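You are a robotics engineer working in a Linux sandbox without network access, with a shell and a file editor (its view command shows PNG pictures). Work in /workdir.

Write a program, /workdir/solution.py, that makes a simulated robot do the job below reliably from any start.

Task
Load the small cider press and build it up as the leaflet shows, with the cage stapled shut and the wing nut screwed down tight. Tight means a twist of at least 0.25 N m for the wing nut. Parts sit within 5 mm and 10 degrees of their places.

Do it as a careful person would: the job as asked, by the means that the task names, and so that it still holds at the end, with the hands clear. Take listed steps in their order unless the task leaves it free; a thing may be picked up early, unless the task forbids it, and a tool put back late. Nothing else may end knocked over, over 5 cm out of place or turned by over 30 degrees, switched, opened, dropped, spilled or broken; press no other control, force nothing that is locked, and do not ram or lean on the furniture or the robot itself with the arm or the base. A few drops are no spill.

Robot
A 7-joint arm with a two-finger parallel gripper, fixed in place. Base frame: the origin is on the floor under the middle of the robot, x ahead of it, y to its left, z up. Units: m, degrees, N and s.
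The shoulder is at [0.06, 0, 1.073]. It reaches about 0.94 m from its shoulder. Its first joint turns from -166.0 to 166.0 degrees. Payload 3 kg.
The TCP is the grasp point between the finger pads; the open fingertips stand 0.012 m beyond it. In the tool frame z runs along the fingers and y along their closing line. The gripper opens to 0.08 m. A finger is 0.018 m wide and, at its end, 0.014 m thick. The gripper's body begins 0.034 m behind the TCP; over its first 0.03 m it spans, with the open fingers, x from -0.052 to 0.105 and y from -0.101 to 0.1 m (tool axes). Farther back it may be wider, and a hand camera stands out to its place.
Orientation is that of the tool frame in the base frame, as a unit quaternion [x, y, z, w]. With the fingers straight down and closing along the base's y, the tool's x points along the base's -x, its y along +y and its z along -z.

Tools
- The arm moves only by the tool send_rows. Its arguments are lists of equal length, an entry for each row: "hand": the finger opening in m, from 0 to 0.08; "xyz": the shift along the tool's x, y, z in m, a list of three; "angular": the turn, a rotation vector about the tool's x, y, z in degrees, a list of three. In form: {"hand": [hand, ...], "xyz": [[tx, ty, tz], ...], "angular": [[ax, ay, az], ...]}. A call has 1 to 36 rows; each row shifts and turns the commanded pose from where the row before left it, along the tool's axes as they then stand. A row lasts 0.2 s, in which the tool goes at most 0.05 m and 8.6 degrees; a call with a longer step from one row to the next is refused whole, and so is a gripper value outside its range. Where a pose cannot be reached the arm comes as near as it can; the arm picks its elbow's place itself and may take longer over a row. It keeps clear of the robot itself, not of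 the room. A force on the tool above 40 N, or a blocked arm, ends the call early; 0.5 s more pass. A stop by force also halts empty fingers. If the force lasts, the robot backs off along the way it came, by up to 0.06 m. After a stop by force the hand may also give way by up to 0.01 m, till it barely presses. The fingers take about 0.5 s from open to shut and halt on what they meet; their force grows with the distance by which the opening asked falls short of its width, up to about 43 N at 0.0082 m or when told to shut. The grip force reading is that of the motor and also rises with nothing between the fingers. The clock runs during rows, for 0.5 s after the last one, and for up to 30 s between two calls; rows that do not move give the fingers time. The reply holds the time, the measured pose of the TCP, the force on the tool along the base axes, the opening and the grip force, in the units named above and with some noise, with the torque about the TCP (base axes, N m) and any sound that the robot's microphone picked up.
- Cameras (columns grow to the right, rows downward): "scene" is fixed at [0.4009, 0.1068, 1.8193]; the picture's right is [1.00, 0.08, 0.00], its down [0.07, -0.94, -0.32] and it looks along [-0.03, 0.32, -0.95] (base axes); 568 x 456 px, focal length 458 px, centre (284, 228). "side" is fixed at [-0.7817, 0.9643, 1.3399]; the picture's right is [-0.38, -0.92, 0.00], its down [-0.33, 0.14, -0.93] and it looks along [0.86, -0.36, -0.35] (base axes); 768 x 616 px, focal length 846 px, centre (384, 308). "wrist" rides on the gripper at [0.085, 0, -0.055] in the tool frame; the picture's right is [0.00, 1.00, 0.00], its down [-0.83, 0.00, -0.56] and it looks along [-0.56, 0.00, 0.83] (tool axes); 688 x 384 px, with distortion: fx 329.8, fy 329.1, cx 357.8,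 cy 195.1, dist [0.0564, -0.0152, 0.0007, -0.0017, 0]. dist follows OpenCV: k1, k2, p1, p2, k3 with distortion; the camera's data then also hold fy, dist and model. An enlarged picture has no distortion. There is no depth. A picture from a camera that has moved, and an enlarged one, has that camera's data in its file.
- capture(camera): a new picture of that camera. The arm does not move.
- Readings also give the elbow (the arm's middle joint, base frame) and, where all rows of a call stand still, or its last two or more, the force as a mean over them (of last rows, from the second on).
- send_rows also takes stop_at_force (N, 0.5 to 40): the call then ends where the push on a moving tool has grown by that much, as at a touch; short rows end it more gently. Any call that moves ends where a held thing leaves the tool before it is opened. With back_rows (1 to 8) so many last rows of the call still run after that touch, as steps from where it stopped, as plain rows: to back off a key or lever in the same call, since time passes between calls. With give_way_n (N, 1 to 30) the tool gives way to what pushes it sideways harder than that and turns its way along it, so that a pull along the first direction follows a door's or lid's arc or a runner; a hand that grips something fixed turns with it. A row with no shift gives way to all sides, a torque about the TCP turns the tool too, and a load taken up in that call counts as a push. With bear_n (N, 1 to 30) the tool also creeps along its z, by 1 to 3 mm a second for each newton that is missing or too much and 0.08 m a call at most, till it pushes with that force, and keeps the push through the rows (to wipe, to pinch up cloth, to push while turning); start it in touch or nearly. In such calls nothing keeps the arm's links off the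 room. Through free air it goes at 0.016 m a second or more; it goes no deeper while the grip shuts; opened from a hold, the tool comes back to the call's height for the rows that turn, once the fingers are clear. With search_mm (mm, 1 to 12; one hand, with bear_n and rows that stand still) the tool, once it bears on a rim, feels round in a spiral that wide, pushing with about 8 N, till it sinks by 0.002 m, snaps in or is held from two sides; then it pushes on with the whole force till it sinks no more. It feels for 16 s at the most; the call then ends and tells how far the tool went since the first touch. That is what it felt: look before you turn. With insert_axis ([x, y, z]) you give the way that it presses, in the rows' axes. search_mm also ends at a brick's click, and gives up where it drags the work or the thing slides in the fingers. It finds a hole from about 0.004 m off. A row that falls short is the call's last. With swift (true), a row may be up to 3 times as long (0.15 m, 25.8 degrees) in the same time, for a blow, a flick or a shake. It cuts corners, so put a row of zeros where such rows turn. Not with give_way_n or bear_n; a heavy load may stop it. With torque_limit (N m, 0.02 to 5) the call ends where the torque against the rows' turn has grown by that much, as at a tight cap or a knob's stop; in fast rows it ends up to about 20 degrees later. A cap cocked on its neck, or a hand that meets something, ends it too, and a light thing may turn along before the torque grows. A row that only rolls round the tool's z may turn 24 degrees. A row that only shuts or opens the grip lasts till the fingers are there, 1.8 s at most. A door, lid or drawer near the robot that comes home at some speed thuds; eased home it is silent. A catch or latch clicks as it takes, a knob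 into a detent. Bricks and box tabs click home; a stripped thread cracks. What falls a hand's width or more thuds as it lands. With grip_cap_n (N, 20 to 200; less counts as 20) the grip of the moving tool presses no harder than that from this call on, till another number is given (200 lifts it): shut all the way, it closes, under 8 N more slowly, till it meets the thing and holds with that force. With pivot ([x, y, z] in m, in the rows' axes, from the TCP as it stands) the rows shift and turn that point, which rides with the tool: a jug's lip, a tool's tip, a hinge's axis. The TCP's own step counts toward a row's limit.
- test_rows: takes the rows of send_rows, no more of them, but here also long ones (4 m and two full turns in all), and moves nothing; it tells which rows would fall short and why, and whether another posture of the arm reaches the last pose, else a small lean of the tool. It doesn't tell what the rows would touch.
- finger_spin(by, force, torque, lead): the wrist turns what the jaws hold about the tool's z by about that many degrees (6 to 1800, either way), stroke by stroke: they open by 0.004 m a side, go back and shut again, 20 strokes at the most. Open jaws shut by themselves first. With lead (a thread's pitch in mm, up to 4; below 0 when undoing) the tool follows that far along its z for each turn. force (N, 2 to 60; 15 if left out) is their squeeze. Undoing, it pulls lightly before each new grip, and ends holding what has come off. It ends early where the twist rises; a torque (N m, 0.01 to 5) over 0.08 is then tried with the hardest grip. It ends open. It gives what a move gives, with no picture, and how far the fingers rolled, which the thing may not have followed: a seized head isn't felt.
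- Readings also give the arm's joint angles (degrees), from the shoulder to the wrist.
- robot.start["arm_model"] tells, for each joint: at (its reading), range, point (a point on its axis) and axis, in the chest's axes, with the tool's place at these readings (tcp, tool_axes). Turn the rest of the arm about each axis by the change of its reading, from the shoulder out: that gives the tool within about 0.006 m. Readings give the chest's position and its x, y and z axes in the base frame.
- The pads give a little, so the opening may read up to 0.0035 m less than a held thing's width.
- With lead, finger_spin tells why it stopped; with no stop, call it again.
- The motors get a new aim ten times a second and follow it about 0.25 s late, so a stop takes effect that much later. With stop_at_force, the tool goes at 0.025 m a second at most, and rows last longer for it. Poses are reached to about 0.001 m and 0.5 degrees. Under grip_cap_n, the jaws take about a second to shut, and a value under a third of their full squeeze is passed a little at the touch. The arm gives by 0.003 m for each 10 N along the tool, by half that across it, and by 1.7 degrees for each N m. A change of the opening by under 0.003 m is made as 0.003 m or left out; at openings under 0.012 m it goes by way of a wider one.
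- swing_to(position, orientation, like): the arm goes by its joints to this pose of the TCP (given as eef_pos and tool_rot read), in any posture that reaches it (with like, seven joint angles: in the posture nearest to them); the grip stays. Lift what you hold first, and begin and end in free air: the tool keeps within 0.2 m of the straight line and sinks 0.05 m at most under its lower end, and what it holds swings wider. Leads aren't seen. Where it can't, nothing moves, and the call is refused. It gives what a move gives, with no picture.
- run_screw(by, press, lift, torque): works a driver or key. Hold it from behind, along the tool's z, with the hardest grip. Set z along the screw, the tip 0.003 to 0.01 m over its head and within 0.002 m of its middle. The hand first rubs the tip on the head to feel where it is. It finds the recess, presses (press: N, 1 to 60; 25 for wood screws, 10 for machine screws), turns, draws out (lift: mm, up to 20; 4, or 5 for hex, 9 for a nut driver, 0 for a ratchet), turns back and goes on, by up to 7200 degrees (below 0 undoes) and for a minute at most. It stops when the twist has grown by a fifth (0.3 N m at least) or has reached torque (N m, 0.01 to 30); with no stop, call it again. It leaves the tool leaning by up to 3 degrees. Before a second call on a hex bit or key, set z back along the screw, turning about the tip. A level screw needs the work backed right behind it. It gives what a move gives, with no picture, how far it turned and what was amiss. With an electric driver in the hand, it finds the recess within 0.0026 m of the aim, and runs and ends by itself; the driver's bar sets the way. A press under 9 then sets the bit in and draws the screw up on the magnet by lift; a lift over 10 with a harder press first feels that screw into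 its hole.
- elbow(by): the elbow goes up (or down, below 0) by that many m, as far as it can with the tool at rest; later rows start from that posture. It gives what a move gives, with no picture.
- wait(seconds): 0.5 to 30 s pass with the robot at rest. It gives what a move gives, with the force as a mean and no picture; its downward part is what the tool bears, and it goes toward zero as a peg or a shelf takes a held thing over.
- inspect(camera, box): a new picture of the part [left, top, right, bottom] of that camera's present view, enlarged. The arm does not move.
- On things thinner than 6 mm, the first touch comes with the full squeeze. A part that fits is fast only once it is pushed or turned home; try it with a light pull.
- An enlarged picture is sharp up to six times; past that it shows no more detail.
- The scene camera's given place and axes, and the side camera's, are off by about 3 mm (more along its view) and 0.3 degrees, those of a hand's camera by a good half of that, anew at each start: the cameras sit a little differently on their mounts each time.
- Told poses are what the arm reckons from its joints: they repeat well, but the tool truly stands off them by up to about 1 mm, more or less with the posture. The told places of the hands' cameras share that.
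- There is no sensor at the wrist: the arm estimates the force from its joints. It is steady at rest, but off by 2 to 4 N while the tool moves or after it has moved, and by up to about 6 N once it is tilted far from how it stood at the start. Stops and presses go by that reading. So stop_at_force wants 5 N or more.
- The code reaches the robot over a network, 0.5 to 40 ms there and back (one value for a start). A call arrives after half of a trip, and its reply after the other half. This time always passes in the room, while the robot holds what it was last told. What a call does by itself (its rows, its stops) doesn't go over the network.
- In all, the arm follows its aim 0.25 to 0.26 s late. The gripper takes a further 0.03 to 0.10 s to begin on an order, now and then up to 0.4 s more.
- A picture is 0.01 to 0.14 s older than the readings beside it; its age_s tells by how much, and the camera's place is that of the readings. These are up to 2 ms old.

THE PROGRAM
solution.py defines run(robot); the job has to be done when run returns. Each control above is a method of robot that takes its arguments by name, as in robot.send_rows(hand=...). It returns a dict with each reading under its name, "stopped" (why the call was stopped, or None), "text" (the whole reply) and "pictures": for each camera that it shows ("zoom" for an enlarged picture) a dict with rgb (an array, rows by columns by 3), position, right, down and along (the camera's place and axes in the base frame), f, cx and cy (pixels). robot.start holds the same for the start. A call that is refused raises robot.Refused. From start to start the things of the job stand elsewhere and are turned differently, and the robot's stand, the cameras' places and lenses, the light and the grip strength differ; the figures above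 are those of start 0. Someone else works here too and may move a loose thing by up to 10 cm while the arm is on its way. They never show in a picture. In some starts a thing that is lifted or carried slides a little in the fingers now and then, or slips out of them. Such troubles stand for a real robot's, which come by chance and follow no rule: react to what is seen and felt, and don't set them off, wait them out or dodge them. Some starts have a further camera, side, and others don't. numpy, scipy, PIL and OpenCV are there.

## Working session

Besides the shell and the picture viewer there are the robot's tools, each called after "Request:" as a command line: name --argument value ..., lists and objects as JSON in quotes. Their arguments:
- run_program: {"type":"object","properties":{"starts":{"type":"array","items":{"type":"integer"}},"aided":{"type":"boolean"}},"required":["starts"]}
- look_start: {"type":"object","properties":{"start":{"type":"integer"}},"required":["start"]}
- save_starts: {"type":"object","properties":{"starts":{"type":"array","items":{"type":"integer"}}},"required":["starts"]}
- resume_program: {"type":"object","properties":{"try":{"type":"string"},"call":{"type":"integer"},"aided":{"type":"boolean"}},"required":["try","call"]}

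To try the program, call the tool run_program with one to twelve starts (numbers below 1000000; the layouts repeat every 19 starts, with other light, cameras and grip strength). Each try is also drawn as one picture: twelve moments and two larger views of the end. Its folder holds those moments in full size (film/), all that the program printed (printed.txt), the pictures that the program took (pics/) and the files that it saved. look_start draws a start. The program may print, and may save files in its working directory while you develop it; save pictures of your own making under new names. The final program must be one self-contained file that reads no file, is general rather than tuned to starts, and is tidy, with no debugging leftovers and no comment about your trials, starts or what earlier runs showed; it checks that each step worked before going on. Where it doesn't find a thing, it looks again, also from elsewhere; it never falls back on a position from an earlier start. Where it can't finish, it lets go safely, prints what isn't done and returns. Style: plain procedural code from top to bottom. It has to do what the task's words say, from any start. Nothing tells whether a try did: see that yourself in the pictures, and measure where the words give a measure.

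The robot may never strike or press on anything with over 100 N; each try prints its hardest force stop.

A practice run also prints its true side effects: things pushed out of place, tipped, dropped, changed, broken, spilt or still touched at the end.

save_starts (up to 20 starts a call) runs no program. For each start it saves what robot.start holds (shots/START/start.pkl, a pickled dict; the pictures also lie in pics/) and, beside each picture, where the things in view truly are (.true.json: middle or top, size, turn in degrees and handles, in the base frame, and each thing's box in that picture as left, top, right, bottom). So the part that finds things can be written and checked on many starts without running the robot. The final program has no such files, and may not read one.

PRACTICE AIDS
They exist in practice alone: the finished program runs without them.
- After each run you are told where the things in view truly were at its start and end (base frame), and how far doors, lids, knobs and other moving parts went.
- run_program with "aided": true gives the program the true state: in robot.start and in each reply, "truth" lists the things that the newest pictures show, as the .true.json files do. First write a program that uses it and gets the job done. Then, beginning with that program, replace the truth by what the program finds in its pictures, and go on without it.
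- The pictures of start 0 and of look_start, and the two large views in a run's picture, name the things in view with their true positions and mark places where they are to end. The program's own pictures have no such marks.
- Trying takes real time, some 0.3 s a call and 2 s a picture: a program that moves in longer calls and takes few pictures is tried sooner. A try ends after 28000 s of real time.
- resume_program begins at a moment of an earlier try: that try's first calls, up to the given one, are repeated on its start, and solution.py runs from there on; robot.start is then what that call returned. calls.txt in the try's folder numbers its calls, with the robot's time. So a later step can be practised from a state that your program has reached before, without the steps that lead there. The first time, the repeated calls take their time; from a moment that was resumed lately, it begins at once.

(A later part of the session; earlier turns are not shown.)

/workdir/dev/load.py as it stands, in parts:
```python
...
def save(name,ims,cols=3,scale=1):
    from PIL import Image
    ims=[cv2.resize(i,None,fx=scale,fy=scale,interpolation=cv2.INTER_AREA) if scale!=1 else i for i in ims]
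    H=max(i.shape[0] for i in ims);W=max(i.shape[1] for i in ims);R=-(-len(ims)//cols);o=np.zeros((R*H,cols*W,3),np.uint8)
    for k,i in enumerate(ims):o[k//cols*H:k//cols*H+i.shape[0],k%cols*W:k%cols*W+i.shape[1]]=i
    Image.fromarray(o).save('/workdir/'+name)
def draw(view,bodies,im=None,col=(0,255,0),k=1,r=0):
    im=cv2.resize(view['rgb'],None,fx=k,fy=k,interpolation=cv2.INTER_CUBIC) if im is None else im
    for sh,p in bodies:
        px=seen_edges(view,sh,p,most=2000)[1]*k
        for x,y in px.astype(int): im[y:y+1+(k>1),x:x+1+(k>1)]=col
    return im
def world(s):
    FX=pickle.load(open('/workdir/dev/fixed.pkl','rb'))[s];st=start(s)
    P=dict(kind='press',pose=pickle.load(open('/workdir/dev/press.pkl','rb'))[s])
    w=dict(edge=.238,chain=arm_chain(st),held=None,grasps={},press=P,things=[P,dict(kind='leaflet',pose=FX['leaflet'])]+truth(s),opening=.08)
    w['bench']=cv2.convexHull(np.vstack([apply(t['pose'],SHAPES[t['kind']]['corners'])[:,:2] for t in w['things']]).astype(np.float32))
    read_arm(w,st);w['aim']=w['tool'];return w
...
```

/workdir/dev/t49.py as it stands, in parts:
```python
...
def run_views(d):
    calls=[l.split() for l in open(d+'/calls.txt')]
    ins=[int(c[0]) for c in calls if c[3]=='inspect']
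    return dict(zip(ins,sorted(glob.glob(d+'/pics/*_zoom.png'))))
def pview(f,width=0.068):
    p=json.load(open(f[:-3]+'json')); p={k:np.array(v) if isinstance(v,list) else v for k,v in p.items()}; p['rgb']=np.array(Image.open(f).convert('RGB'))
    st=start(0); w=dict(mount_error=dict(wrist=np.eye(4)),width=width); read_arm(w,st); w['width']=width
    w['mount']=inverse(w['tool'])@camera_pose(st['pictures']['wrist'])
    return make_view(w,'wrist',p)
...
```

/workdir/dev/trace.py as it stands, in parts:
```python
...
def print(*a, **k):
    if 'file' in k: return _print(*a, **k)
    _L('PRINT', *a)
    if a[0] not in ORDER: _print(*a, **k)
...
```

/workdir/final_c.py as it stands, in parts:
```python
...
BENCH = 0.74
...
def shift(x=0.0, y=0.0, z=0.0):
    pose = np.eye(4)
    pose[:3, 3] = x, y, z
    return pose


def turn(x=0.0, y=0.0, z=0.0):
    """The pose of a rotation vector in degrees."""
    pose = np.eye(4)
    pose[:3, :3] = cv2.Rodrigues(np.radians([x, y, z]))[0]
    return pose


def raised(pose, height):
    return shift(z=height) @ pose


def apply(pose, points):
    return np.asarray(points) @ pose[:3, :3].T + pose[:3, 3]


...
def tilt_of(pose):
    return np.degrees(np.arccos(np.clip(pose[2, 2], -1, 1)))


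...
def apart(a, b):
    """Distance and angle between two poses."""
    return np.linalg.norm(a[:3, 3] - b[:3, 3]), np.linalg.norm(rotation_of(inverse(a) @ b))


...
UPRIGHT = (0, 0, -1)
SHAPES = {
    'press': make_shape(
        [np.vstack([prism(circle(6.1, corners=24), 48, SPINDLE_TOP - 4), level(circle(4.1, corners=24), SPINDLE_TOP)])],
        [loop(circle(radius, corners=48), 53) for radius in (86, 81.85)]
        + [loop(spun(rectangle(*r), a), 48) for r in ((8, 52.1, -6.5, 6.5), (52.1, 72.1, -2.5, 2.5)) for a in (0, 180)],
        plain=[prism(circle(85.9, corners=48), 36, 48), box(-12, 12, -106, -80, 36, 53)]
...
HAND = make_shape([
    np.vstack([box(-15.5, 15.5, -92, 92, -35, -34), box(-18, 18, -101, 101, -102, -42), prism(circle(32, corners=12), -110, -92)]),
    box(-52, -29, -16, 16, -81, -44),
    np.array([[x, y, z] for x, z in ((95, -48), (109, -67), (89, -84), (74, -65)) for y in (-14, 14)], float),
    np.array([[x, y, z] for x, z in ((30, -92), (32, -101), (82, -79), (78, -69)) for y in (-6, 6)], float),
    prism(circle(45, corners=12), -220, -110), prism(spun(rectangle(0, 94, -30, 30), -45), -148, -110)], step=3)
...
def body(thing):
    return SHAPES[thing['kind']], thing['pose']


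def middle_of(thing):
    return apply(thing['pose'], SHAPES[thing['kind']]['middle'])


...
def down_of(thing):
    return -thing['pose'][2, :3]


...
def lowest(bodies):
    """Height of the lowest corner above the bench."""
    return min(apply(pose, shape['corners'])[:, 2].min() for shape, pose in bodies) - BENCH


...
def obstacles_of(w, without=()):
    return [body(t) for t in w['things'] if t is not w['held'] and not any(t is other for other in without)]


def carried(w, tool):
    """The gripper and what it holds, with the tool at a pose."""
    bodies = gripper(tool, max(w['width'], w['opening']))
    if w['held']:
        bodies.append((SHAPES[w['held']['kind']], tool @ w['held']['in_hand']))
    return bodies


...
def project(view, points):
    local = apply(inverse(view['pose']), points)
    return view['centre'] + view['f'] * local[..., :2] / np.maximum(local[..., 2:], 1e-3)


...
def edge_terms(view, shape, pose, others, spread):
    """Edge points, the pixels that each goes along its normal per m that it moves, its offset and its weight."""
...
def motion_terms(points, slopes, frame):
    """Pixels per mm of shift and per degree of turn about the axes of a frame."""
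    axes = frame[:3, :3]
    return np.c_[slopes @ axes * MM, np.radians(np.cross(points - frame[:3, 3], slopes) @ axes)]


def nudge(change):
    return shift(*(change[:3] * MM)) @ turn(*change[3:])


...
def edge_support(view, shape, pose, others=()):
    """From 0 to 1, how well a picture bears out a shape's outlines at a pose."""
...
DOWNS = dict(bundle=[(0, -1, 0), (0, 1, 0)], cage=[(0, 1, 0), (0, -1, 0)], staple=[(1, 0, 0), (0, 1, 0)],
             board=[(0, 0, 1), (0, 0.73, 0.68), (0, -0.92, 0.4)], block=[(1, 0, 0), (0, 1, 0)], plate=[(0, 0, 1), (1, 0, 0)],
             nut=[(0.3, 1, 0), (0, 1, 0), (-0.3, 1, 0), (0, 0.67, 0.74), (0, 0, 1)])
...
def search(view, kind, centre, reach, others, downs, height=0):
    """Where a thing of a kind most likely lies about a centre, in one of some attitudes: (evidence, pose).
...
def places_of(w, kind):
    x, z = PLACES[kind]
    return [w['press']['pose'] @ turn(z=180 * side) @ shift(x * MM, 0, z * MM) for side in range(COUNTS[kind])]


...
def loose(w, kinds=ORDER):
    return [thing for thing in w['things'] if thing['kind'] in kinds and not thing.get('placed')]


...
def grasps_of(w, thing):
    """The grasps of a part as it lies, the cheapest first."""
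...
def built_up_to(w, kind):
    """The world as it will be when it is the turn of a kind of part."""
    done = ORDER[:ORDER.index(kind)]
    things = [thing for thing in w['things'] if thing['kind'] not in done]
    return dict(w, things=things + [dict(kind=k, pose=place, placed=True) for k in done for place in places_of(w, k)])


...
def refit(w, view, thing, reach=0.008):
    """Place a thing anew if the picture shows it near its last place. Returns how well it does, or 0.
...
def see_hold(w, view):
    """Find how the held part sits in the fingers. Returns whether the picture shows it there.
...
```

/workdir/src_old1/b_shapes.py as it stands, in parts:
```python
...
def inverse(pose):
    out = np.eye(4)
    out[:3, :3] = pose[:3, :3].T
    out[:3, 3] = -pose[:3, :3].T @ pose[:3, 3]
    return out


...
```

View /workdir/b.png

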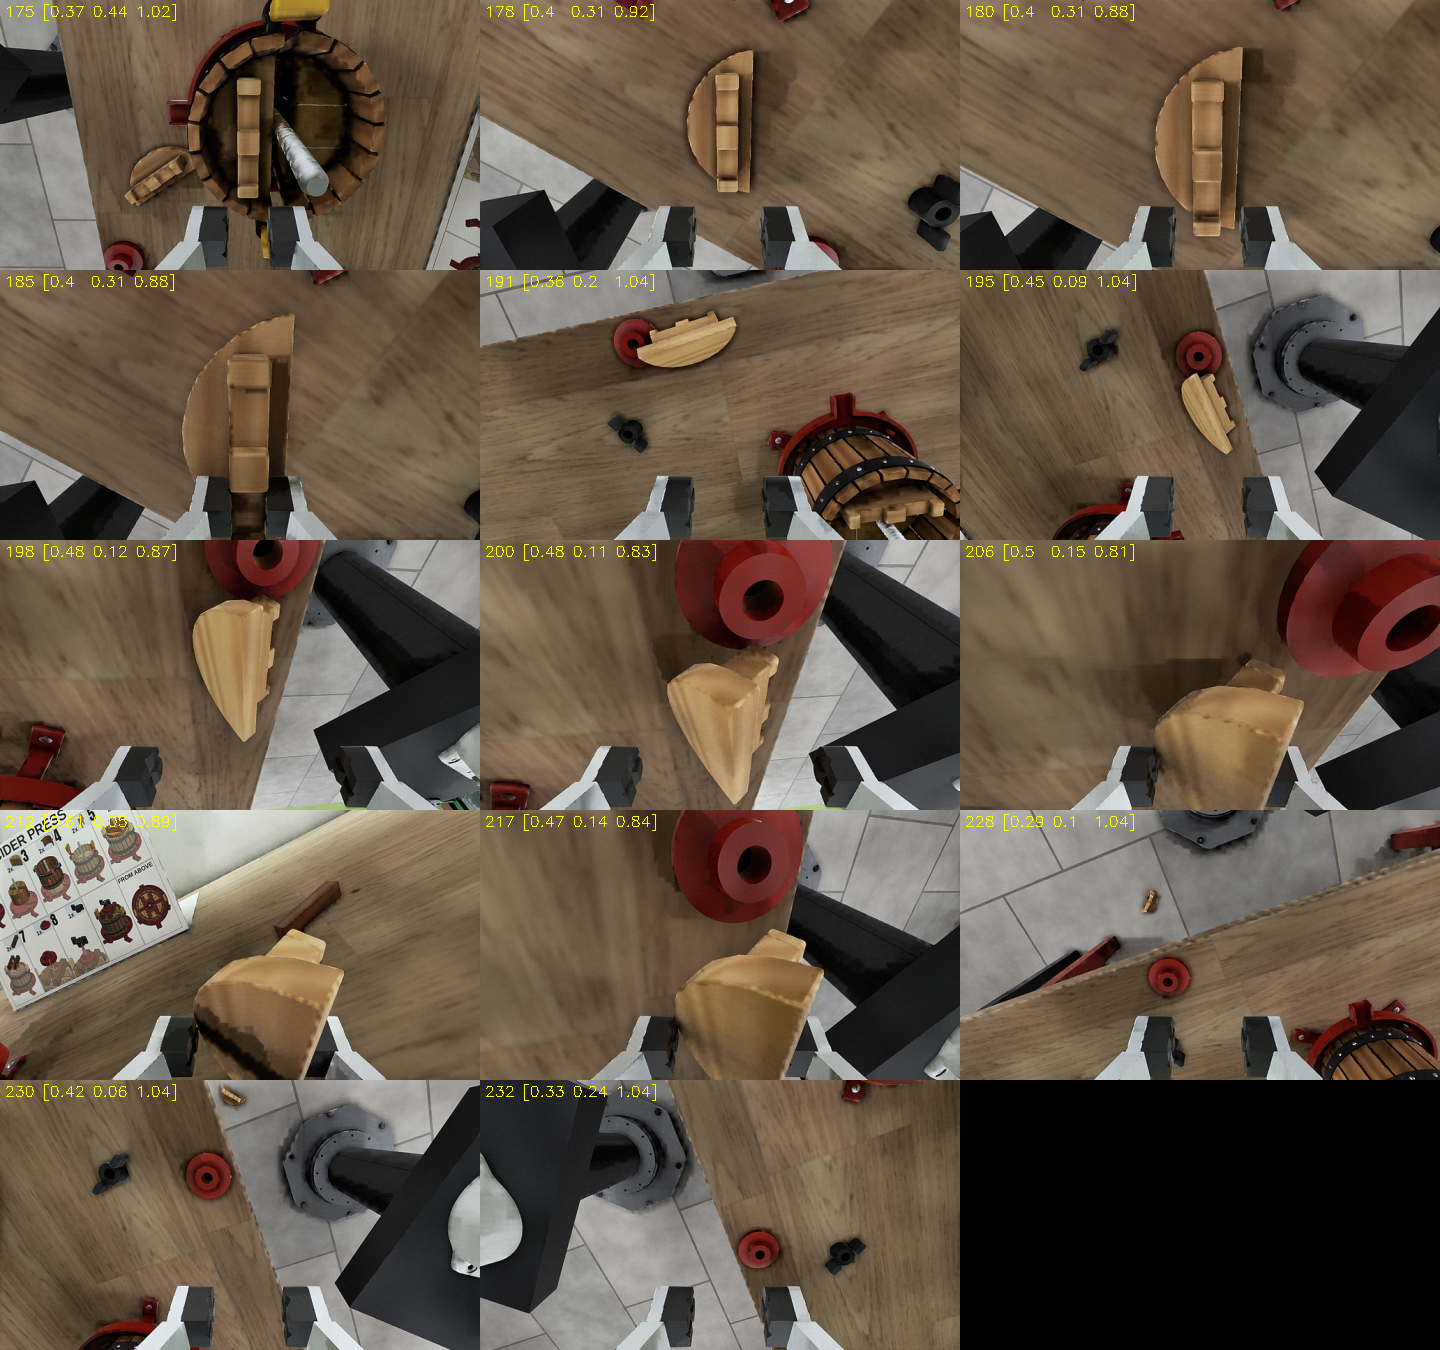

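View /workdir/a.png

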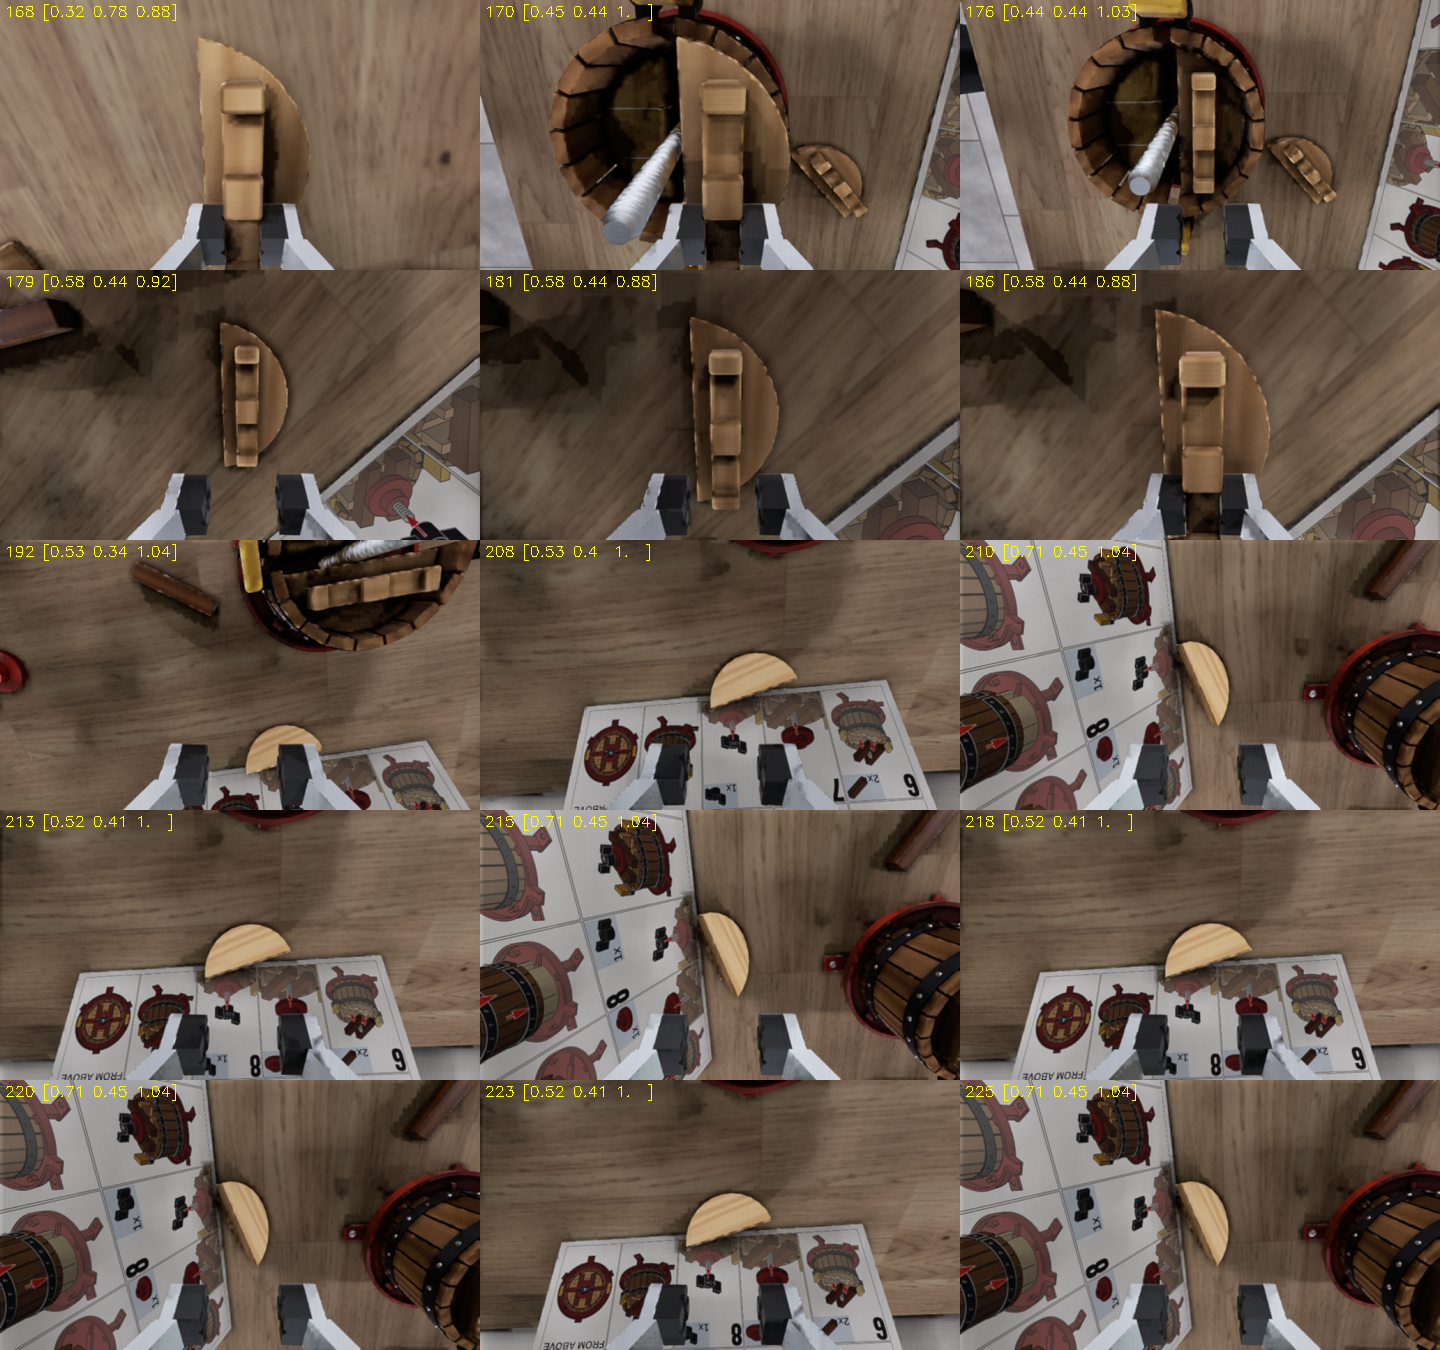

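```bash
cd /workdir; cat src/d_vision.py; cat dev/trace.py | head -80
```

```text
# ---------------------------------------------------------------- pictures

def camera_pose(picture):
    pose = shift(*picture['position'])
    pose[:3, :3] = Rotation.from_matrix(np.c_[picture['right'], picture['down'], picture['along']]).as_matrix()
    return pose


def make_view(w, camera, picture):
    """A picture with its camera's pose, put right by what is known of that camera's mount."""
    told = camera_pose(picture)
    view = dict(camera=camera, told=told, pose=told @ w['mount_error'][camera], f=picture['f'],
                centre=np.array([picture['cx'], picture['cy']]), rgb=picture['rgb'], hand=[],
                log=cv2.GaussianBlur(np.log(picture['rgb'].astype(np.float32) + 15), (0, 0), 0.7))
    if camera == 'wrist':
        view['tool'] = told @ inverse(w['mount'])
        view['hand'] = fingers(view['tool'], w['width'])
    return view


def project(view, points):
    local = apply(inverse(view['pose']), points)
    return view['centre'] + view['f'] * local[..., :2] / np.maximum(local[..., 2:], 1e-3)


def on_level(view, pixels, z):
    """Where the rays through some pixels meet the level z."""
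    flat = (np.atleast_2d(pixels) - view['centre']) / view['f']
    rays = np.c_[flat, np.ones(len(flat))] @ view['pose'][:3, :3].T
    return view['pose'][:3, 3] + rays * (z - view['pose'][2, 3]) / np.minimum(rays[:, 2:], -1e-3)


def in_picture(view, pixels, border=3):
    return ((pixels > border) & (pixels < np.array(view['rgb'].shape[1::-1]) - border)).all(-1)


def enlarge(w, camera, centre, width):
    """A new picture of a part of a camera's view, so many pixels wide."""
    size = np.array(w['lens'][camera]['rgb'].shape[1::-1])
    span = size * np.clip(width / size[0], 1 / 6, 1)
    corner = np.clip(centre - span / 2, 0, size - span)
    reply = w['robot'].inspect(camera=camera, box=[int(round(v)) for v in (*corner, *(corner + span))])
    return make_view(w, camera, reply['pictures']['zoom'])


def wrist_view(w, points=None, border=25):
    """A picture from the wrist, enlarged about some points if given."""
    lens = w['lens']['wrist']
    size = np.array(lens['rgb'].shape[1::-1])
    if points is None:
        return enlarge(w, 'wrist', size / 2, size[0])
    whole = dict(pose=w['tool'] @ w['mount'], f=lens['f'], centre=np.array([lens['cx'], lens['cy']]))
    pixels = np.clip(project(whole, points), 0, size)
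    low, high = pixels.min(0) - border, pixels.max(0) + border
    return enlarge(w, 'wrist', (low + high) / 2, ((high - low) / size).max() * size[0])


def scene_view(w, points):
    """One sharp picture of the part of the scene camera's view that holds the points, joined from enlarged ones."""
    lens = w['lens']['scene']
    size = np.array(lens['rgb'].shape[1::-1])
    whole = dict(pose=camera_pose(lens), f=lens['f'], centre=np.array([lens['cx'], lens['cy']]))
    pixels = np.clip(project(whole, points), 0, size)
    low, high = pixels.min(0), pixels.max(0)
    scale = (lens['position'][2] - BENCH) / lens['f'] / MM
    span = size / scale
    centre = (whole['centre'] - low) * scale
    joined = np.zeros((*((high - low) * scale).astype(int)[::-1], 3), np.uint8)
    columns, rows = (np.linspace(a + s / 2, b - s / 2, int(np.ceil((b - a) / (0.96 * s)))) for a, b, s in zip(low, high, span))
    for x in columns:
        for y in rows:
            tile = enlarge(w, 'scene', np.array([x, y]), span[0])
            k = lens['f'] * scale / tile['f']
            warp = np.c_[k * np.eye(2), centre - 0.5 - k * (tile['centre'] - 0.5)]
            cv2.warpAffine(tile['rgb'], warp, joined.shape[1::-1], joined, borderMode=cv2.BORDER_TRANSPARENT)
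    return make_view(w, 'scene', dict(lens, rgb=joined, f=lens['f'] * scale, cx=centre[0], cy=centre[1]))


# ---------------------------------------------------------------- fitting shapes to edges

def hidden(points, eye, shape, pose):
    """Which points a shape hides from the eye."""
    back = inverse(pose)
    points, eye = apply(back, points), apply(back, eye)
    rays = unit(eye - points)
    near = np.linalg.norm(np.cross(shape['middle'] - points, rays), axis=1) < shape['radius']
    out = np.zeros(len(points), bool)
    if near.any():
        slope = rays[near] @ shape['planes'][:, :3].T
        slope[np.abs(slope) < 1e-9] = 1e-9
        meet = -(points[near] @ shape['planes'][:, :3].T + shape['planes'][:, 3] + 1e-4) / slope
        enter = np.maximum.reduceat(np.where(slope < 0, meet, 0), shape['first'], axis=1)
        leave = np.minimum.reduceat(np.where(slope > 0, meet, 9), shape['first'], axis=1)
        out[near] = (np.maximum(enter, 0) < np.minimum(leave, np.linalg.norm(eye - points[near], axis=1)[:, None])).any(1)
    return out


def seen_edges(view, shape, pose, others=(), most=700):
    """The edge samples of a shape that a view shows: points, pixels, normals in the picture, and which lie on an outline."""
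    eye = view['pose'][:3, 3]
    rays = unit(apply(inverse(pose), eye) - shape['points'])
    left, right = (shape['left'] * rays).sum(1) > 0, (shape['right'] * rays).sum(1) > 0
    index = np.flatnonzero(((left ^ right) | (shape['sharp'] & left)) & (np.abs((shape['along'] * rays).sum(1)) < 0.9))
    index = index[in_picture(view, project(view, apply(pose, shape['points'][index])))]
    index = index[::1 + len(index) // most]
    for other, other_pose in [(shape, pose), *others]:
        index = index[~hidden(apply(pose, shape['points'][index]), eye, other, other_pose)]
    points = apply(pose, shape['points'][index])
    pixels = project(view, points)
    along = unit(project(view, points + 1e-4 * shape['along'][index] @ pose[:3, :3].T) - pixels)
    return points, pixels, along[:, ::-1] * [-1, 1], (left ^ right)[index]


def nearest_edges(view, pixels, normals, spread):
    """Along each normal, the offset to the picture's nearest strong edge, and its strength from 0 to 1."""
    offsets = np.arange(-2.5 * spread - 1, 2.5 * spread + 1.01, 0.5)
    profile = 0
    for aside in (-1.5, 0, 1.5):
        places = (pixels + aside * normals[:, ::-1] * [-1, 1] - 0.5)[:, None] + offsets[:, None] * normals[:, None]
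        profile = profile + cv2.remap(view['log'], places.astype(np.float32), None, cv2.INTER_LINEAR, borderMode=cv2.BORDER_REPLICATE) / 3
    slope = np.linalg.norm(profile[:, 2:] - profile[:, :-2], axis=2)
    before, here, after = slope[:, :-2], slope[:, 1:-1], slope[:, 2:]
    offsets = offsets[2:-2] + 0.25 * (before - after) / np.minimum(before - 2 * here + after, -1e-6)
    peaks = here * ((here >= before) & (here > after))
    best = np.arange(len(pixels)), (peaks ** 2 / (peaks ** 2 + 0.15 ** 2) * np.exp(-0.5 * (offsets / spread) ** 2)).argmax(1)
    return offsets[best] * (peaks[best] > 0), peaks[best] ** 2 / (peaks[best] ** 2 + 0.06 ** 2)


def pixels_per_mm(view, point):
    return view['f'] * MM / np.linalg.norm(point - view['pose'][:3, 3])


def edge_terms(view, shape, pose, others, spread):
    """Edge points, the pixels that each goes along its normal per m that it moves, its offset and its weight."""
    points, pixels, normals, _ = seen_edges(view, shape, pose, others)
    if not len(points):
        return points, points, np.zeros(0), np.zeros(0)
    spread = max(1.3, spread * pixels_per_mm(view, points.mean(0)))
    offsets, strength = nearest_edges(view, pixels, normals, spread)
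    local = apply(inverse(view['pose']), points)
    slopes = np.c_[normals, -(normals * local[:, :2]).sum(1) / local[:, 2]] * view['f'] / local[:, 2:]
    return points, slopes @ view['pose'][:3, :3].T, offsets, strength / (1 + (2 * offsets / spread) ** 2)


def motion_terms(points, slopes, frame):
    """Pixels per mm of shift and per degree of turn about the axes of a frame."""
    axes = frame[:3, :3]
    return np.c_[slopes @ axes * MM, np.radians(np.cross(points - frame[:3, 3], slopes) @ axes)]


def nudge(change):
    return shift(*(change[:3] * MM)) @ turn(*change[3:])


ON_BENCH, PERCHED = np.array([[30, 30, 0.01, 0.01, 0.01, 30], [30, 30, 10, 10, 10, 30]])
SPREADS = (3, 2, 1.5, 1, 0.7, 0.5, 0.5)


def fit_motion(view, bodies, frame, freedom, others=(), spreads=SPREADS):
    """The motion that lays some bodies together on to the edges of a picture.

    The freedom tells how far they may shift (mm) and turn (degrees) along the
    axes of the frame, and the spreads how far (mm) edges are sought in each round.
    """
    motion, total, stiffness = np.eye(4), np.zeros(6), 4 / np.asarray(freedom, float) ** 2
    for spread in spreads:
        matrix, vector = np.diag(stiffness), -stiffness * total
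        moved = [(shape, motion @ pose) for shape, pose in bodies]
        for i, (shape, pose) in enumerate(moved):
            points, slopes, offsets, weights = edge_terms(view, shape, pose, [*moved[:i], *moved[i + 1:], *others, *view['hand']], spread)
            terms = motion_terms(points, slopes, motion @ frame)
            matrix, vector = matrix + terms.T @ (terms * weights[:, None]), vector + terms.T @ (weights * offsets)
        change = np.linalg.solve(matrix, vector) * (1.3 if spread > 1 else 1)
        motion, total = motion @ frame @ nudge(change) @ inverse(frame), total + change
    return motion


def fit(view, shape, pose, others=(), freedom=None, spreads=SPREADS):
    """The pose near a given one at which a shape lies on the edges of a picture."""
    if freedom is None:
        freedom = ON_BENCH + np.array([0, 0, 0.2, 2, 2, 0]) * (shape is SHAPES['nut'] and tilt_of(pose) > 20)
    return fit_motion(view, [(shape, pose)], shift(*apply(pose, shape['middle'])), freedom, others, spreads) @ pose


def edge_support(view, shape, pose, others=()):
    """From 0 to 1, how well a picture bears out a shape's outlines at a pose."""
    points, pixels, normals, outline = seen_edges(view, shape, pose, [*others, *view['hand']])
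    if not outline.any():
        return 0.0
    tolerance = max(1.3, 0.6 * pixels_per_mm(view, points.mean(0)))
    offsets, strength = nearest_edges(view, pixels[outline], normals[outline], 1.5 * tolerance)
    return float((strength * np.exp(-0.5 * (offsets / tolerance) ** 2)).sum() / max(outline.sum(), 40))


def calibrate(views, press):
    """Fit the error of a camera's mount together with the place of the press. Returns both."""
    error, total = np.eye(4), np.zeros(12)
    stiffness = 10 / np.array([2, 2, 2, 0.2, 0.2, 0.2, *ON_BENCH]) ** 2
    for spread in (6, 5, 4, 3, 3, 2, 2, 1.5, 1.5, 1, 1, 1, 0.7, 0.7):
        matrix, vector = np.diag(stiffness), -stiffness * total
        for view in views:
            view['pose'] = view['told'] @ error
            points, slopes, offsets, weights = edge_terms(view, SHAPES['press'], press, view['hand'], spread)
            terms = np.c_[-motion_terms(points, slopes, view['pose']), motion_terms(points, slopes, press)]
            matrix, vector = matrix + terms.T @ (terms * weights[:, None]), vector + terms.T @ (weights * offsets)
        change = np.linalg.solve(matrix, vector)
        error, press, total = error @ nudge(change[:6]), press @ nudge(change[6:]), total + change
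    return error, press


# ---- development trace (not part of the final program)
import pickle as _pk, time as _tm, os as _os, traceback as _tb
_log = open('log.txt', 'w', buffering=1); _T0 = _tm.time(); _S = dict(n=0, v=0, w=None, depth=0)
np.set_printoptions(precision=2, suppress=True, linewidth=200)
def _L(*a): print(f"[{_S['n']} {_tm.time() - _T0:.0f}s]", *a, file=_log)
_print = print
def print(*a, **k):
    if 'file' in k: return _print(*a, **k)
    _L('PRINT', *a)
    if a[0] not in ORDER: _print(*a, **k)
def _d(a, b):
    e = inverse(a) @ b; return f"{np.round(e[:3, 3] / MM, 1)} {np.round(rotation_of(e), 1)}"
class _Rob:
    def __init__(s, r): s.r = r; s.start = r.start; s.Refused = r.Refused
    def __getattr__(s, name):
        def f(**k):
            _S['n'] += 1; out = getattr(s.r, name)(**k)
            if out.get('truth'): _S['truth'] = out['truth']
            if name not in ('inspect', 'capture'):
                t = out['text']; extra = [l for l in t.split('\n') if l.split(':')[0] not in ('time_s', 'eef_pos', 'tool_rot', 'force', 'moment', 'grip_width', 'gripper_force', 'joint angles', 'elbow', 'chest position', 'chest axes', 'mean force', "joints allow a turn about the tool's z of")]
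                extra = [l.split('; the commanded')[0][:150] for l in extra if not l.startswith(('stops so far', 'hardest press'))]
                if extra: _L('  !', name, {a: b for a, b in k.items() if a not in ('hand', 'xyz', 'angular')}, extra)
                _S['t'] = out.get('time_s')
            return out
        return f
def _state(w): return {k: v for k, v in w.items() if k not in ('robot', 'grasps')}
def _wrap(name, before=None, after=None):
    g = globals()
    if name not in g: return
    f = g[name]
    def h(*a, **k):
        c = before(*a, **k) if before else None
        r = f(*a, **k)
        if after: after(r, c, *a, **k)
        return r
    g[name] = h
def _keep(r, c, w, *a, **k):
    _S['v'] += 1; r['id'] = _S['v']
    d = {k: v for k, v in r.items() if k not in ('log', 'hand', 'rgb')}; d['width'] = w['width']
    d['things'] = [dict(t) for t in w['things']]; d['held'] = [i for i, t in enumerate(w['things']) if t is w['held']]
    d['png'] = cv2.imencode('.png', r['rgb'])[1]; _pk.dump(d, open(f"v{_S['v']:03d}.pkl", 'wb'))
_wrap('wrist_view', None, _keep); _wrap('scene_view', None, _keep)
_wrap('refit', lambda w, v, t, *a, **k: t['pose'], lambda r, c, w, v, t, *a, **k: _L('refit', 'v%d' % v['id'], t['kind'], round(r, 2), _d(c, t['pose'])))
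_wrap('see_hold', lambda w, v: w['held']['in_hand'], lambda r, c, w, v: _L('hold', 'v%d' % v['id'], r, _d(np.eye(4), w['held']['in_hand'] @ inverse(c)), round(edge_support(v, SHAPES[w['held']['kind']], v['tool'] @ w['held']['in_hand']), 2), 'w', w['width']))
_wrap('see_press', lambda w, v, k=None: [(t, t['pose']) for t in w['things'] if t is w['press'] or (t['kind'] == k and t.get('placed'))], lambda r, c, w, v, k=None: _L('press', 'v%d' % v['id'], [_d(p, t['pose']) for t, p in c]))
_wrap('travel', None, lambda r, c, w, *a, **k: r or _pk.dump((_state(w), a), open(f"fail{_S['n']:03d}.pkl", 'wb')) or _L('travel failed', w['joints'], _d(a[0], w['tool'])))
def _snap(w, tag): _pk.dump(_state(w), open(f"w{_S['n']:03d}.pkl", 'wb')); _L('==', tag, 't', _S.get('t'))
_wrap('pick_up', lambda w, p: _snap(w, f"pick {p['thing']['kind']} {middle_of(p['thing']).round(3).tolist()} at {(p['grasp']['pose'][:3, 3] / MM).round()} lean {p['grasp']['lean']} skew {p['skew']} cost {p['cost']:.1f} aside {p['aside'] / MM}"))
_wrap('send', None, lambda r, c, w, poses, opening=None, **k: _L('  . %d rows' % len(poses), 'err', ((w['tool'] - poses[-1])[:3, 3] / MM).round(1), round(apart(w['tool'], poses[-1])[1], 1), 'z %.1f' % ((w['tool'][2, 3] - BENCH) / MM), 'F', w['force'], 'M', w['moment'], 'w', w['width'], 'q', w['joints'].round().astype(int)))
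_wrap('set_elbow', lambda w: (_S['n'], w['joints']), lambda r, c, w: _S['n'] > c[0] and _L('  . elbow', c[1].round().astype(int), w['joints'].round().astype(int), _d(w['aim'], w['tool'])))
_wrap('screw_down', lambda w, *a: _snap(w, 'screw'))
_wrap('see_nut', None, lambda r, c, w, nut: _L('nut gap', round(r / MM, 1), round(yaw_of(nut['pose']))))
_wrap('tighten', None, lambda r, c, w, idle: _L('tighten', r, idle))
_wrap('look_round', lambda w: _snap(w, 'look round %s' % [t['kind'] for t in w['things'] if t.get('lost')]))
_wrap('find_missing', lambda w, *a: len(w['things']), lambda r, c, w, v, *a: c > 2 and _L('found', 'v%d' % v['id'], [(t['kind'], middle_of(t).round(3).tolist(), round(yaw_of(t['pose'])), t.get('placed')) for t in w['things'][c:]]))
_wrap('put_on_bench', lambda w, spot: _L('== bench', spot[:2, 3]))
_wrap('measure_press', None, lambda r, c, w: _L('survey', [t['kind'][:2] for t in w['things']], 'mount', _d(np.eye(4), w['mount_error']['wrist'])))
_wrap('sits_at', None, lambda r, c, t, place: _L('PRINT', t['kind'], r, ((inverse(place) @ t['pose'])[:3, 3] / MM).round(1), round(yaw_of(inverse(place) @ t['pose']), 1)))
_wrap('lower', lambda *a: _S['n'], lambda r, c, w, goal, way, at: (not r or _S['n'] - c > 14) and _L('lower', r, 'calls', _S['n'] - c))
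def _tbwrap(name):
    f = globals()[name]
    def h(*a, **k):
        try: return f(*a, **k)
        except Exception: _L(_tb.format_exc()[-700:]); raise
    globals()[name] = h
_tbwrap('survey'); _tbwrap('build')
_run = run
def run(robot):
    try: _run(_Rob(robot))
    except Exception: _L(_tb.format_exc()); raise
    _L('end', _S.get('t'))
_wrap('plan_slide', lambda w, t: _snap(w, 'slide %s %s' % (t['kind'], middle_of(t).round(3).tolist())), lambda r, c, w, t: _L('slide', r and ((r[1] / MM).round(), r[2], 'tilt', round(180 - tilt_of(r[0])))))
```

```bash
cd /workdir; cat dev/t38.py; echo ------; cat dev/x_slip.py dev/p_late.py; echo -----; cat rs.py
```

```text
exec(open('/workdir/dev/t37.py').read().split("if __name__=='__main__':\n  ims")[0])
from multiprocessing import Pool
def case(n):
    rng=np.random.default_rng(n);w=world(n%19);kind=rng.choice([k for k in ORDER for _ in range(COUNTS[k])])
    w=built_up_to(w,kind);w.update(doubts=0,dropped=True);ts=loose(w,[kind]);i=rng.integers(len(ts));t=ts[i]
    if len(ts)>1: ts[1-i].update(pose=places_of(w,kind)[rng.integers(2)],placed=True)
    P=w['press']['pose'];a=middle_of(t)[:2];goal=apply(free_places(w,kind)[0],SHAPES[kind]['middle'])
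    first=bearing_from(P,a);last=first if kind in('plate','nut') else bearing_from(P,goal);r0=np.linalg.norm(a-P[:2,3]);sh=SHAPES[kind]
    down=UPRIGHT if kind!='staple' and rng.random()<.35 else DOWNS[kind][rng.integers(len(DOWNS[kind]))]
    while True:
        u=rng.random()**.8;p=P[:2,3]+(r0+u*(.1-r0))*turn(z=first+u*u*wrap(last-first))[:2,0]+rng.normal(0,.01+u*dict(bundle=.035,cage=.025).get(kind,.06),2)
        t['pose']=shift(*p,BENCH)@turn(z=rng.uniform(0,360))@resting(kind,down)
        if np.linalg.norm(p-P[:2,3])>.1 and clearance([(sh,raised(t['pose'],.001))],obstacles_of(w,[t]))>0 and apply(inverse(P),[*p,0])[1]>-.22:break
    return w,t,rng
LOG=[]
def shift_part(w,pick,spot=None):
    t=pick['thing'];g=pick['grasp']
    if spot is None: t.update(pose=free_places(w,t['kind'])[0],placed=True);LOG.append('in');return
    t['moves']=t.get('moves',0)+1;LOG.append('mv'+('' if t is w['it'] else ':'+t['kind']))
    t['pose']=spot@inverse(g['release'])@g['settled']
    if t['kind']=='bundle' and t['pose'][2,2]<-.9: t['pose']=t['pose']@shift(z=.062)@turn(y=180)
    t['pose']=raised(t['pose'],-lowest([body(t)]))
def travel(w,g): return True
def move(w,poses,*a,**k): w['aim']=poses[-1];return True
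def rise(*a): return True
def set_fingers(*a,**k): pass
_plan=plan_slide
def plan_slide(w,t):
    p=_plan(w,t)
    if p is not None:
        d=p[1];d=d-.006*unit(d);c=shift(*middle_of(t));LOG.append(('drag%d' if p[2] else 'push%d')%(np.linalg.norm(d)*100+.5))
        for k in range(30):
            s=1-k/29;q=shift(*d+s*w['rng'].normal(0,.1*np.linalg.norm(d),3)*[1,1,0])@c@turn(z=s*w['rng'].normal(0,25))@inverse(c)@t['pose']
            if clearance([(SHAPES[t['kind']],raised(q,.001))],obstacles_of(w,[t]))>0:break
        t['pose']=q
    return p
def one(n):
    w,t,rng=case(n);w.update(it=t,rng=rng);t['fell']=True;LOG.clear();t0=time.time();d=down_of(t).round(1);m=apply(inverse(w['press']['pose']),middle_of(t));r=bearing(w['chain'],middle_of(t))[1];first=t['pose']
    try:
        for _ in range(14):
            if t.get('placed'):break
            next_step(w,t['kind'])
    except RuntimeError as e: LOG.append('ERR')
    except Exception as e:
        import traceback;LOG.append('CRASH '+traceback.format_exc()[-300:])
    ok=bool(t.get('placed'))
    if not ok: save('mc/%d.png'%n,[cv2.putText(plan_picture(w,[((SHAPES[t['kind']],first),(255,170,0)),(body(t),(255,0,0))],360),str(n),(5,20),0,.6,(0,0,0),1)],1)
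    return ok,len(LOG),'%d %s %s at %s r %.2f %s %.0fs'%(n,t['kind'],d,(m[:2]*1000).round(),r,' '.join(LOG),time.time()-t0)
if __name__=='__main__':
    import os;os.makedirs('/workdir/mc',exist_ok=True)
    ns=range(*map(int,sys.argv[1].split(':'))) if ':' in sys.argv[1] else list(map(int,sys.argv[1:]))
    R=Pool(os.cpu_count()).map(one,ns,1)
    print('ok',sum(r[0] for r in R),'of',len(R),'steps',np.bincount([r[1] for r in R if r[0]]))
    for r in R:
        if not r[0] or r[1]>5 or len(R)<30: print('ok  ' if r[0] else 'FAIL',r[2])
    bad=[n for n,r in zip(ns,R) if not r[0]][:16]
    if bad: save('a.png',[cv2.imread('/workdir/mc/%d.png'%n)[...,::-1] for n in bad],4)
------


# ---- development: let parts fall on the way, at a random row
_slip = dict(rng=None, armed=False)
_SLIP_P, _SLIP_KINDS = globals().get('SLIP_P', 0.5), globals().get('SLIP_KINDS', ORDER)
_travel0, _send0, _pick0 = travel, send, pick_up
def pick_up(w, pick):
    if _slip['rng'] is None: _slip['rng'] = np.random.default_rng(int(abs(w['mount_error']['wrist'][0, 3]) * 1e9))
    ok = _pick0(w, pick); t = pick['thing']
    _slip['armed'] = ok and not t.get('tried') and t['kind'] in _SLIP_KINDS and _slip['rng'].random() < (0.1 if t.get('fell') else _SLIP_P)
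    if ok: t['tried'] = True
    return ok
def travel(w, goal):
    _slip['in'] = True
    try: return _travel0(w, goal)
    finally: _slip['in'] = False
def send(w, poses, opening=None, **k):
    if not (_slip['armed'] and _slip.get('in') and w['held'] and len(poses) > 4): return _send0(w, poses, opening, **k)
    _slip['armed'] = False; n = int(_slip['rng'].integers(1, len(poses) - 1)); t = w['held']
    if not _send0(w, poses[:n], opening, **k): return False
    m = apply(w['tool'] @ t['in_hand'], SHAPES[t['kind']]['middle'])
    _L('LAB drop', t['kind'], 'row', n, 'of', len(poses), 'from press %.0f' % (np.linalg.norm((m - w['press']['pose'][:3, 3])[:2]) / MM), 'height %.0f' % (lowest(carried(w, w['tool'])[3:]) / MM))
    _send0(w, poses[n:n + 1] * 2, min(.08, w['width'] + .014)); _send0(w, [w['aim']], 0)
    w['stopped'] = 'the held thing left the tool' if w['width'] < .004 else None
    return not w['stopped'] and _send0(w, poses[n + 1:], opening, **k)
def screw_down(w, nut):
    nut['placed'] = True; _L('LAB nut on spindle')

SLIP_P = 0.4
SLIP_KINDS = ('board', 'block', 'plate', 'nut')
-----
#!/usr/bin/env python3
# rs.py RUN CALL [extra files]: build solution.py that goes on from runs/RUN*/wCALL.pkl
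import sys,glob,pickle,base64,zlib,os
w=pickle.load(open(sorted(glob.glob(f'/workdir/runs/{sys.argv[1]}*/w{int(sys.argv[2]):03d}.pkl'),key=len)[0],'rb'))
w['lens']={k:dict(v,rgb=getattr(v['rgb'],'shape',v['rgb'])) for k,v in w['lens'].items()}
open('/tmp/state.py','w').write('_STATE = %r\n_S["n"] = %d\n'%(base64.b64encode(zlib.compress(pickle.dumps(w))),int(sys.argv[2])))
os.system('/workdir/mk.sh /tmp/state.py dev/resume.py '+' '.join(sys.argv[3:]))
```

```bash
cd /workdir; export OMP_NUM_THREADS=1 OPENBLAS_NUM_THREADS=1; cat > dev/t62.py <<'E'
exec(open('/workdir/dev/t49.py').read().split("if __name__")[0])
m=run_views('runs/073_start115')
w=world(115%19); w=built_up_to(w,'board'); w.update(dropped=True,doubts=0)
bs=loose(w,['board']); bs[0].update(pose=places_of(w,'board')[1],placed=True); t=bs[1]; t['fell']=True
v=pview(m[195],.03); e,p=search(v,'board',np.array([.39,.18,.74]),.15,obstacles_of(w,[t]),[UPRIGHT]+DOWNS['board']); t['pose']=p
print(e,middle_of(t),down_of(t))
ims=[draw(v,[body(t)])]
for c in (198,200):
    v=pview(m[c],.065); print(c,refit(w,v,t,.025),middle_of(t),down_of(t)); ims.append(draw(v,[body(t)]))
v=pview(m[200],.065); tool=raised(v['tool'],-.028)
g=min(grasps_of(w,t),key=lambda g:apart(t['pose']@g['pose'],tool)[0]+apart(t['pose']@g['pose'],tool)[1]/1000)
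print('grasp',g['width'],g['lean'],g['later'],apart(t['pose']@g['pose'],tool),g['pose'][:3,3])
t.update(in_hand=inverse(tool)@t['pose'],grasp=g); t['in_hand'][1,3]=inverse(g['pose'])[1,3]; w['held']=t
for c in (206,212,217):
    v=pview(m[c],.045); b=t['in_hand'].copy(); ims.append(draw(v,[(SHAPES['board'],v['tool']@b)],col=(255,0,0)))
    r=see_hold(w,v); print(c,r,apart(b,t['in_hand']),edge_support(v,SHAPES['board'],v['tool']@t['in_hand']),'lean',180-tilt_of(v['tool']),'tcp',v['tool'][:3,3].round(3),'down',(-(v['tool']@t['in_hand'])[2,:3]).round(2))
    ims[-1]=draw(v,[(SHAPES['board'],v['tool']@t['in_hand'])],ims[-1])
    print('   lowest',lowest(carried(w,v['tool'])[3:]),lowest([(HAND,v['tool'])]))
print('release down',-g['release'][2,:3],'hand at release',lowest([(HAND,raised(g['release'],BENCH)@g['pose'])]), 'part',lowest([(SHAPES['board'],raised(g['release'],BENCH))]))
save('a.png',ims,2)
E
python3 dev/t62.py
```

```text
0.6743567474176926 [0.39553139 0.17389542 0.75330126] [1.97884915e-06 7.31722994e-01 6.81602128e-01]
198 0.5432264824987529 [0.3944807  0.17142436 0.75330126] [2.40559349e-06 7.31722518e-01 6.81602638e-01]
200 0.5034217336408785 [0.39446973 0.17099781 0.75330139] [2.08289215e-06 7.31724416e-01 6.81600600e-01]
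grasp 0.051000000000000004 -9 7.154441694640337 (np.float64(0.011659801667359098), np.float64(6.961721043822451)) [-1.62090354e-08  3.26528006e-02  1.47163074e-02]
206 False (np.float64(0.0), np.float64(3.844664805232979e-15)) 0.25938932099390427 lean 11.886142195068288 tcp [0.428 0.201 0.766] down [0.   0.74 0.67]
   lowest 0.0021652311125114343 0.04399464294140931
212 True (np.float64(0.01637992872448657), np.float64(0.5163608249123216)) 0.45473914925508907 lean 89.34433049281238 tcp [0.628 0.112 0.814] down [ 0.9  -0.4   0.16]
   lowest 0.020252883331077443 0.01612994595970174
217 True (np.float64(0.0018278702126989794), np.float64(1.996921812103286)) 0.4648578333974637 lean 17.311365918895376 tcp [0.401 0.176 0.786] down [0.21 0.81 0.55]
   lowest 0.02923017491065283 0.050726866585988684
release down [ 0.83786965 -0.38122414  0.39069502] hand at release 0.008000052262344126 part 0.01864310496597399
```

View /workdir/a.png

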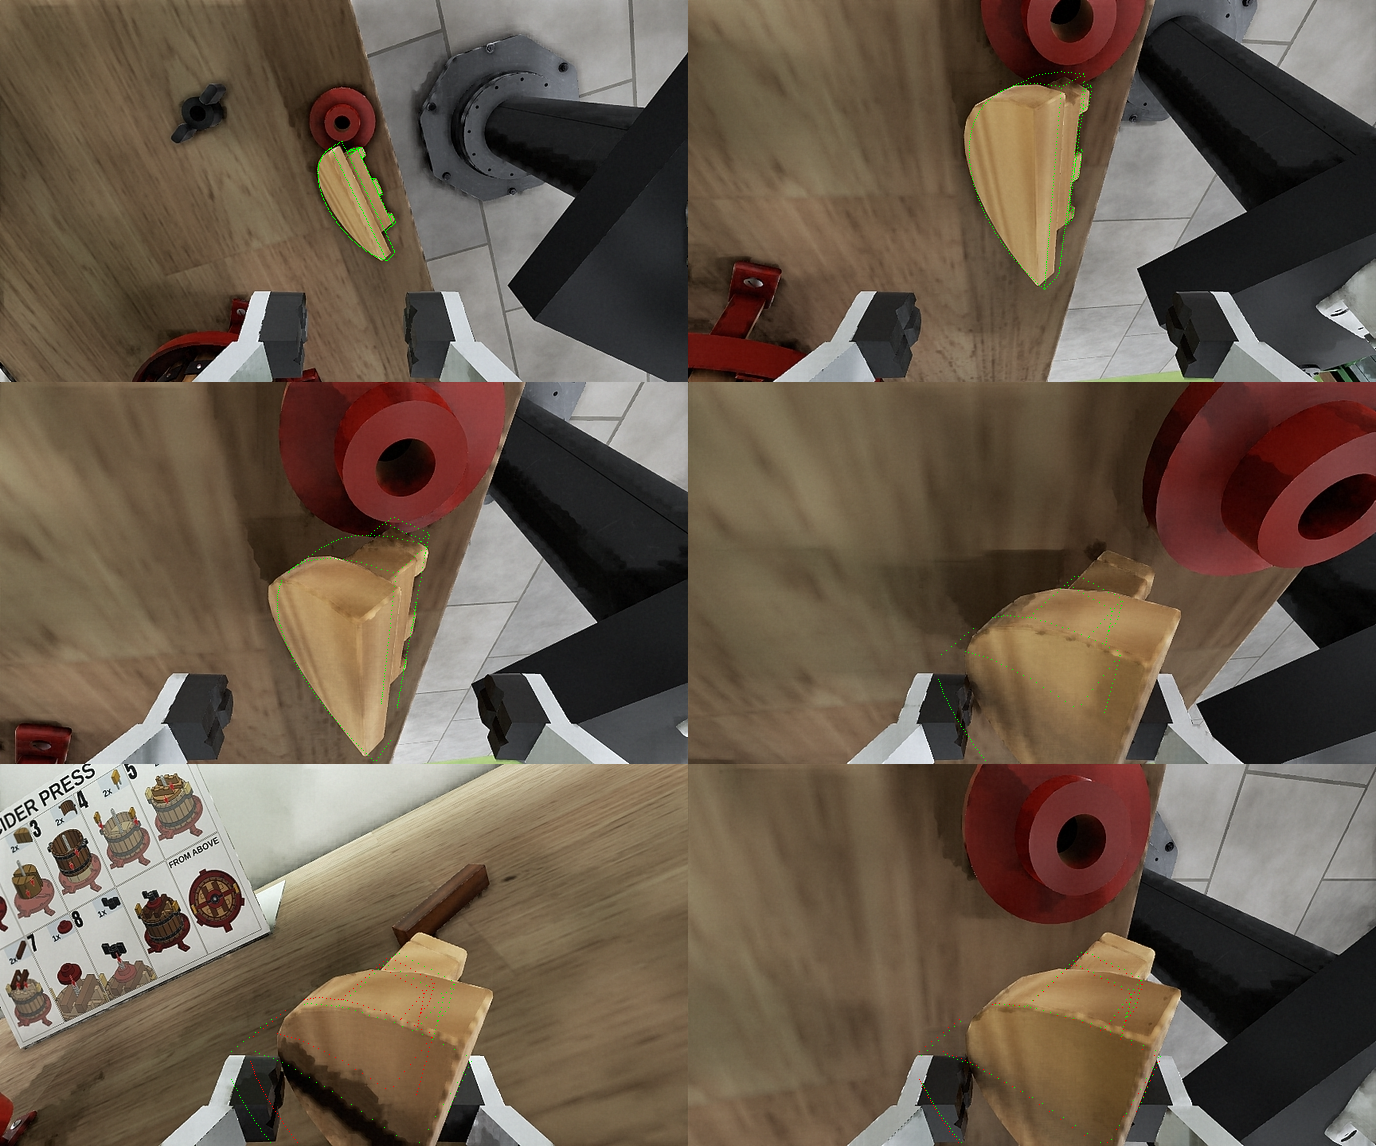

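```bash
cd /workdir; export OMP_NUM_THREADS=1 OPENBLAS_NUM_THREADS=1; cat > dev/t63.py <<'E'
exec(open('/workdir/dev/t49.py').read().split("if __name__")[0])
m=run_views('runs/073_start115'); sh=SHAPES['board']
V=[pview(m[c],wd) for c,wd in ((191,.03),(195,.03),(198,.065),(200,.065))]
e,p=search(V[1],'board',np.array([.39,.18,.74]),.15,[],DOWNS['board'])
def joint(V,p,sh):
    for spread in (5,4,3,3,2,2,1.5,1.5,1,1,.7,.7):
        M=np.eye(6)*.05; b=np.zeros(6); fr=shift(*apply(p,sh['middle']))
        for v in V:
            pts,sl,off,wt=edge_terms(v,sh,p,v['hand'],spread); T=motion_terms(pts,sl,fr); M+=T.T@(T*wt[:,None]); b+=T.T@(wt*off)
        p=fr@nudge(np.linalg.solve(M,b))@inverse(fr)@p
    return p
best=max((joint(V,shift(*apply(p,sh['middle']))@shift(z=dz)@shift(*-apply(p,sh['middle']))@p@shift(*sh['middle'])@turn(x=a)@shift(*-sh['middle']),sh) for a in (-15,0,15) for dz in (0,-.005)),key=lambda q:sum(edge_support(v,sh,q) for v in V))
print([round(edge_support(v,sh,best),2) for v in V],-best[2,:3],apply(best,sh['middle']),lowest([(sh,best)]))
ims=[]
for v in V:
    im=draw(v,[(sh,best)],k=2); x,y=(project(v,apply(best,sh['middle']))*2).astype(int); ims.append(im[max(0,y-300):y+300,max(0,x-300):x+300])
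save('a.png',ims,2)
E
python3 dev/t63.py
```

```text
[0.47, 0.89, 0.85, 0.8] [0.10928715 0.81494017 0.56914747] [0.39771926 0.17140926 0.7568224 ] 0.0004698955845745534
```

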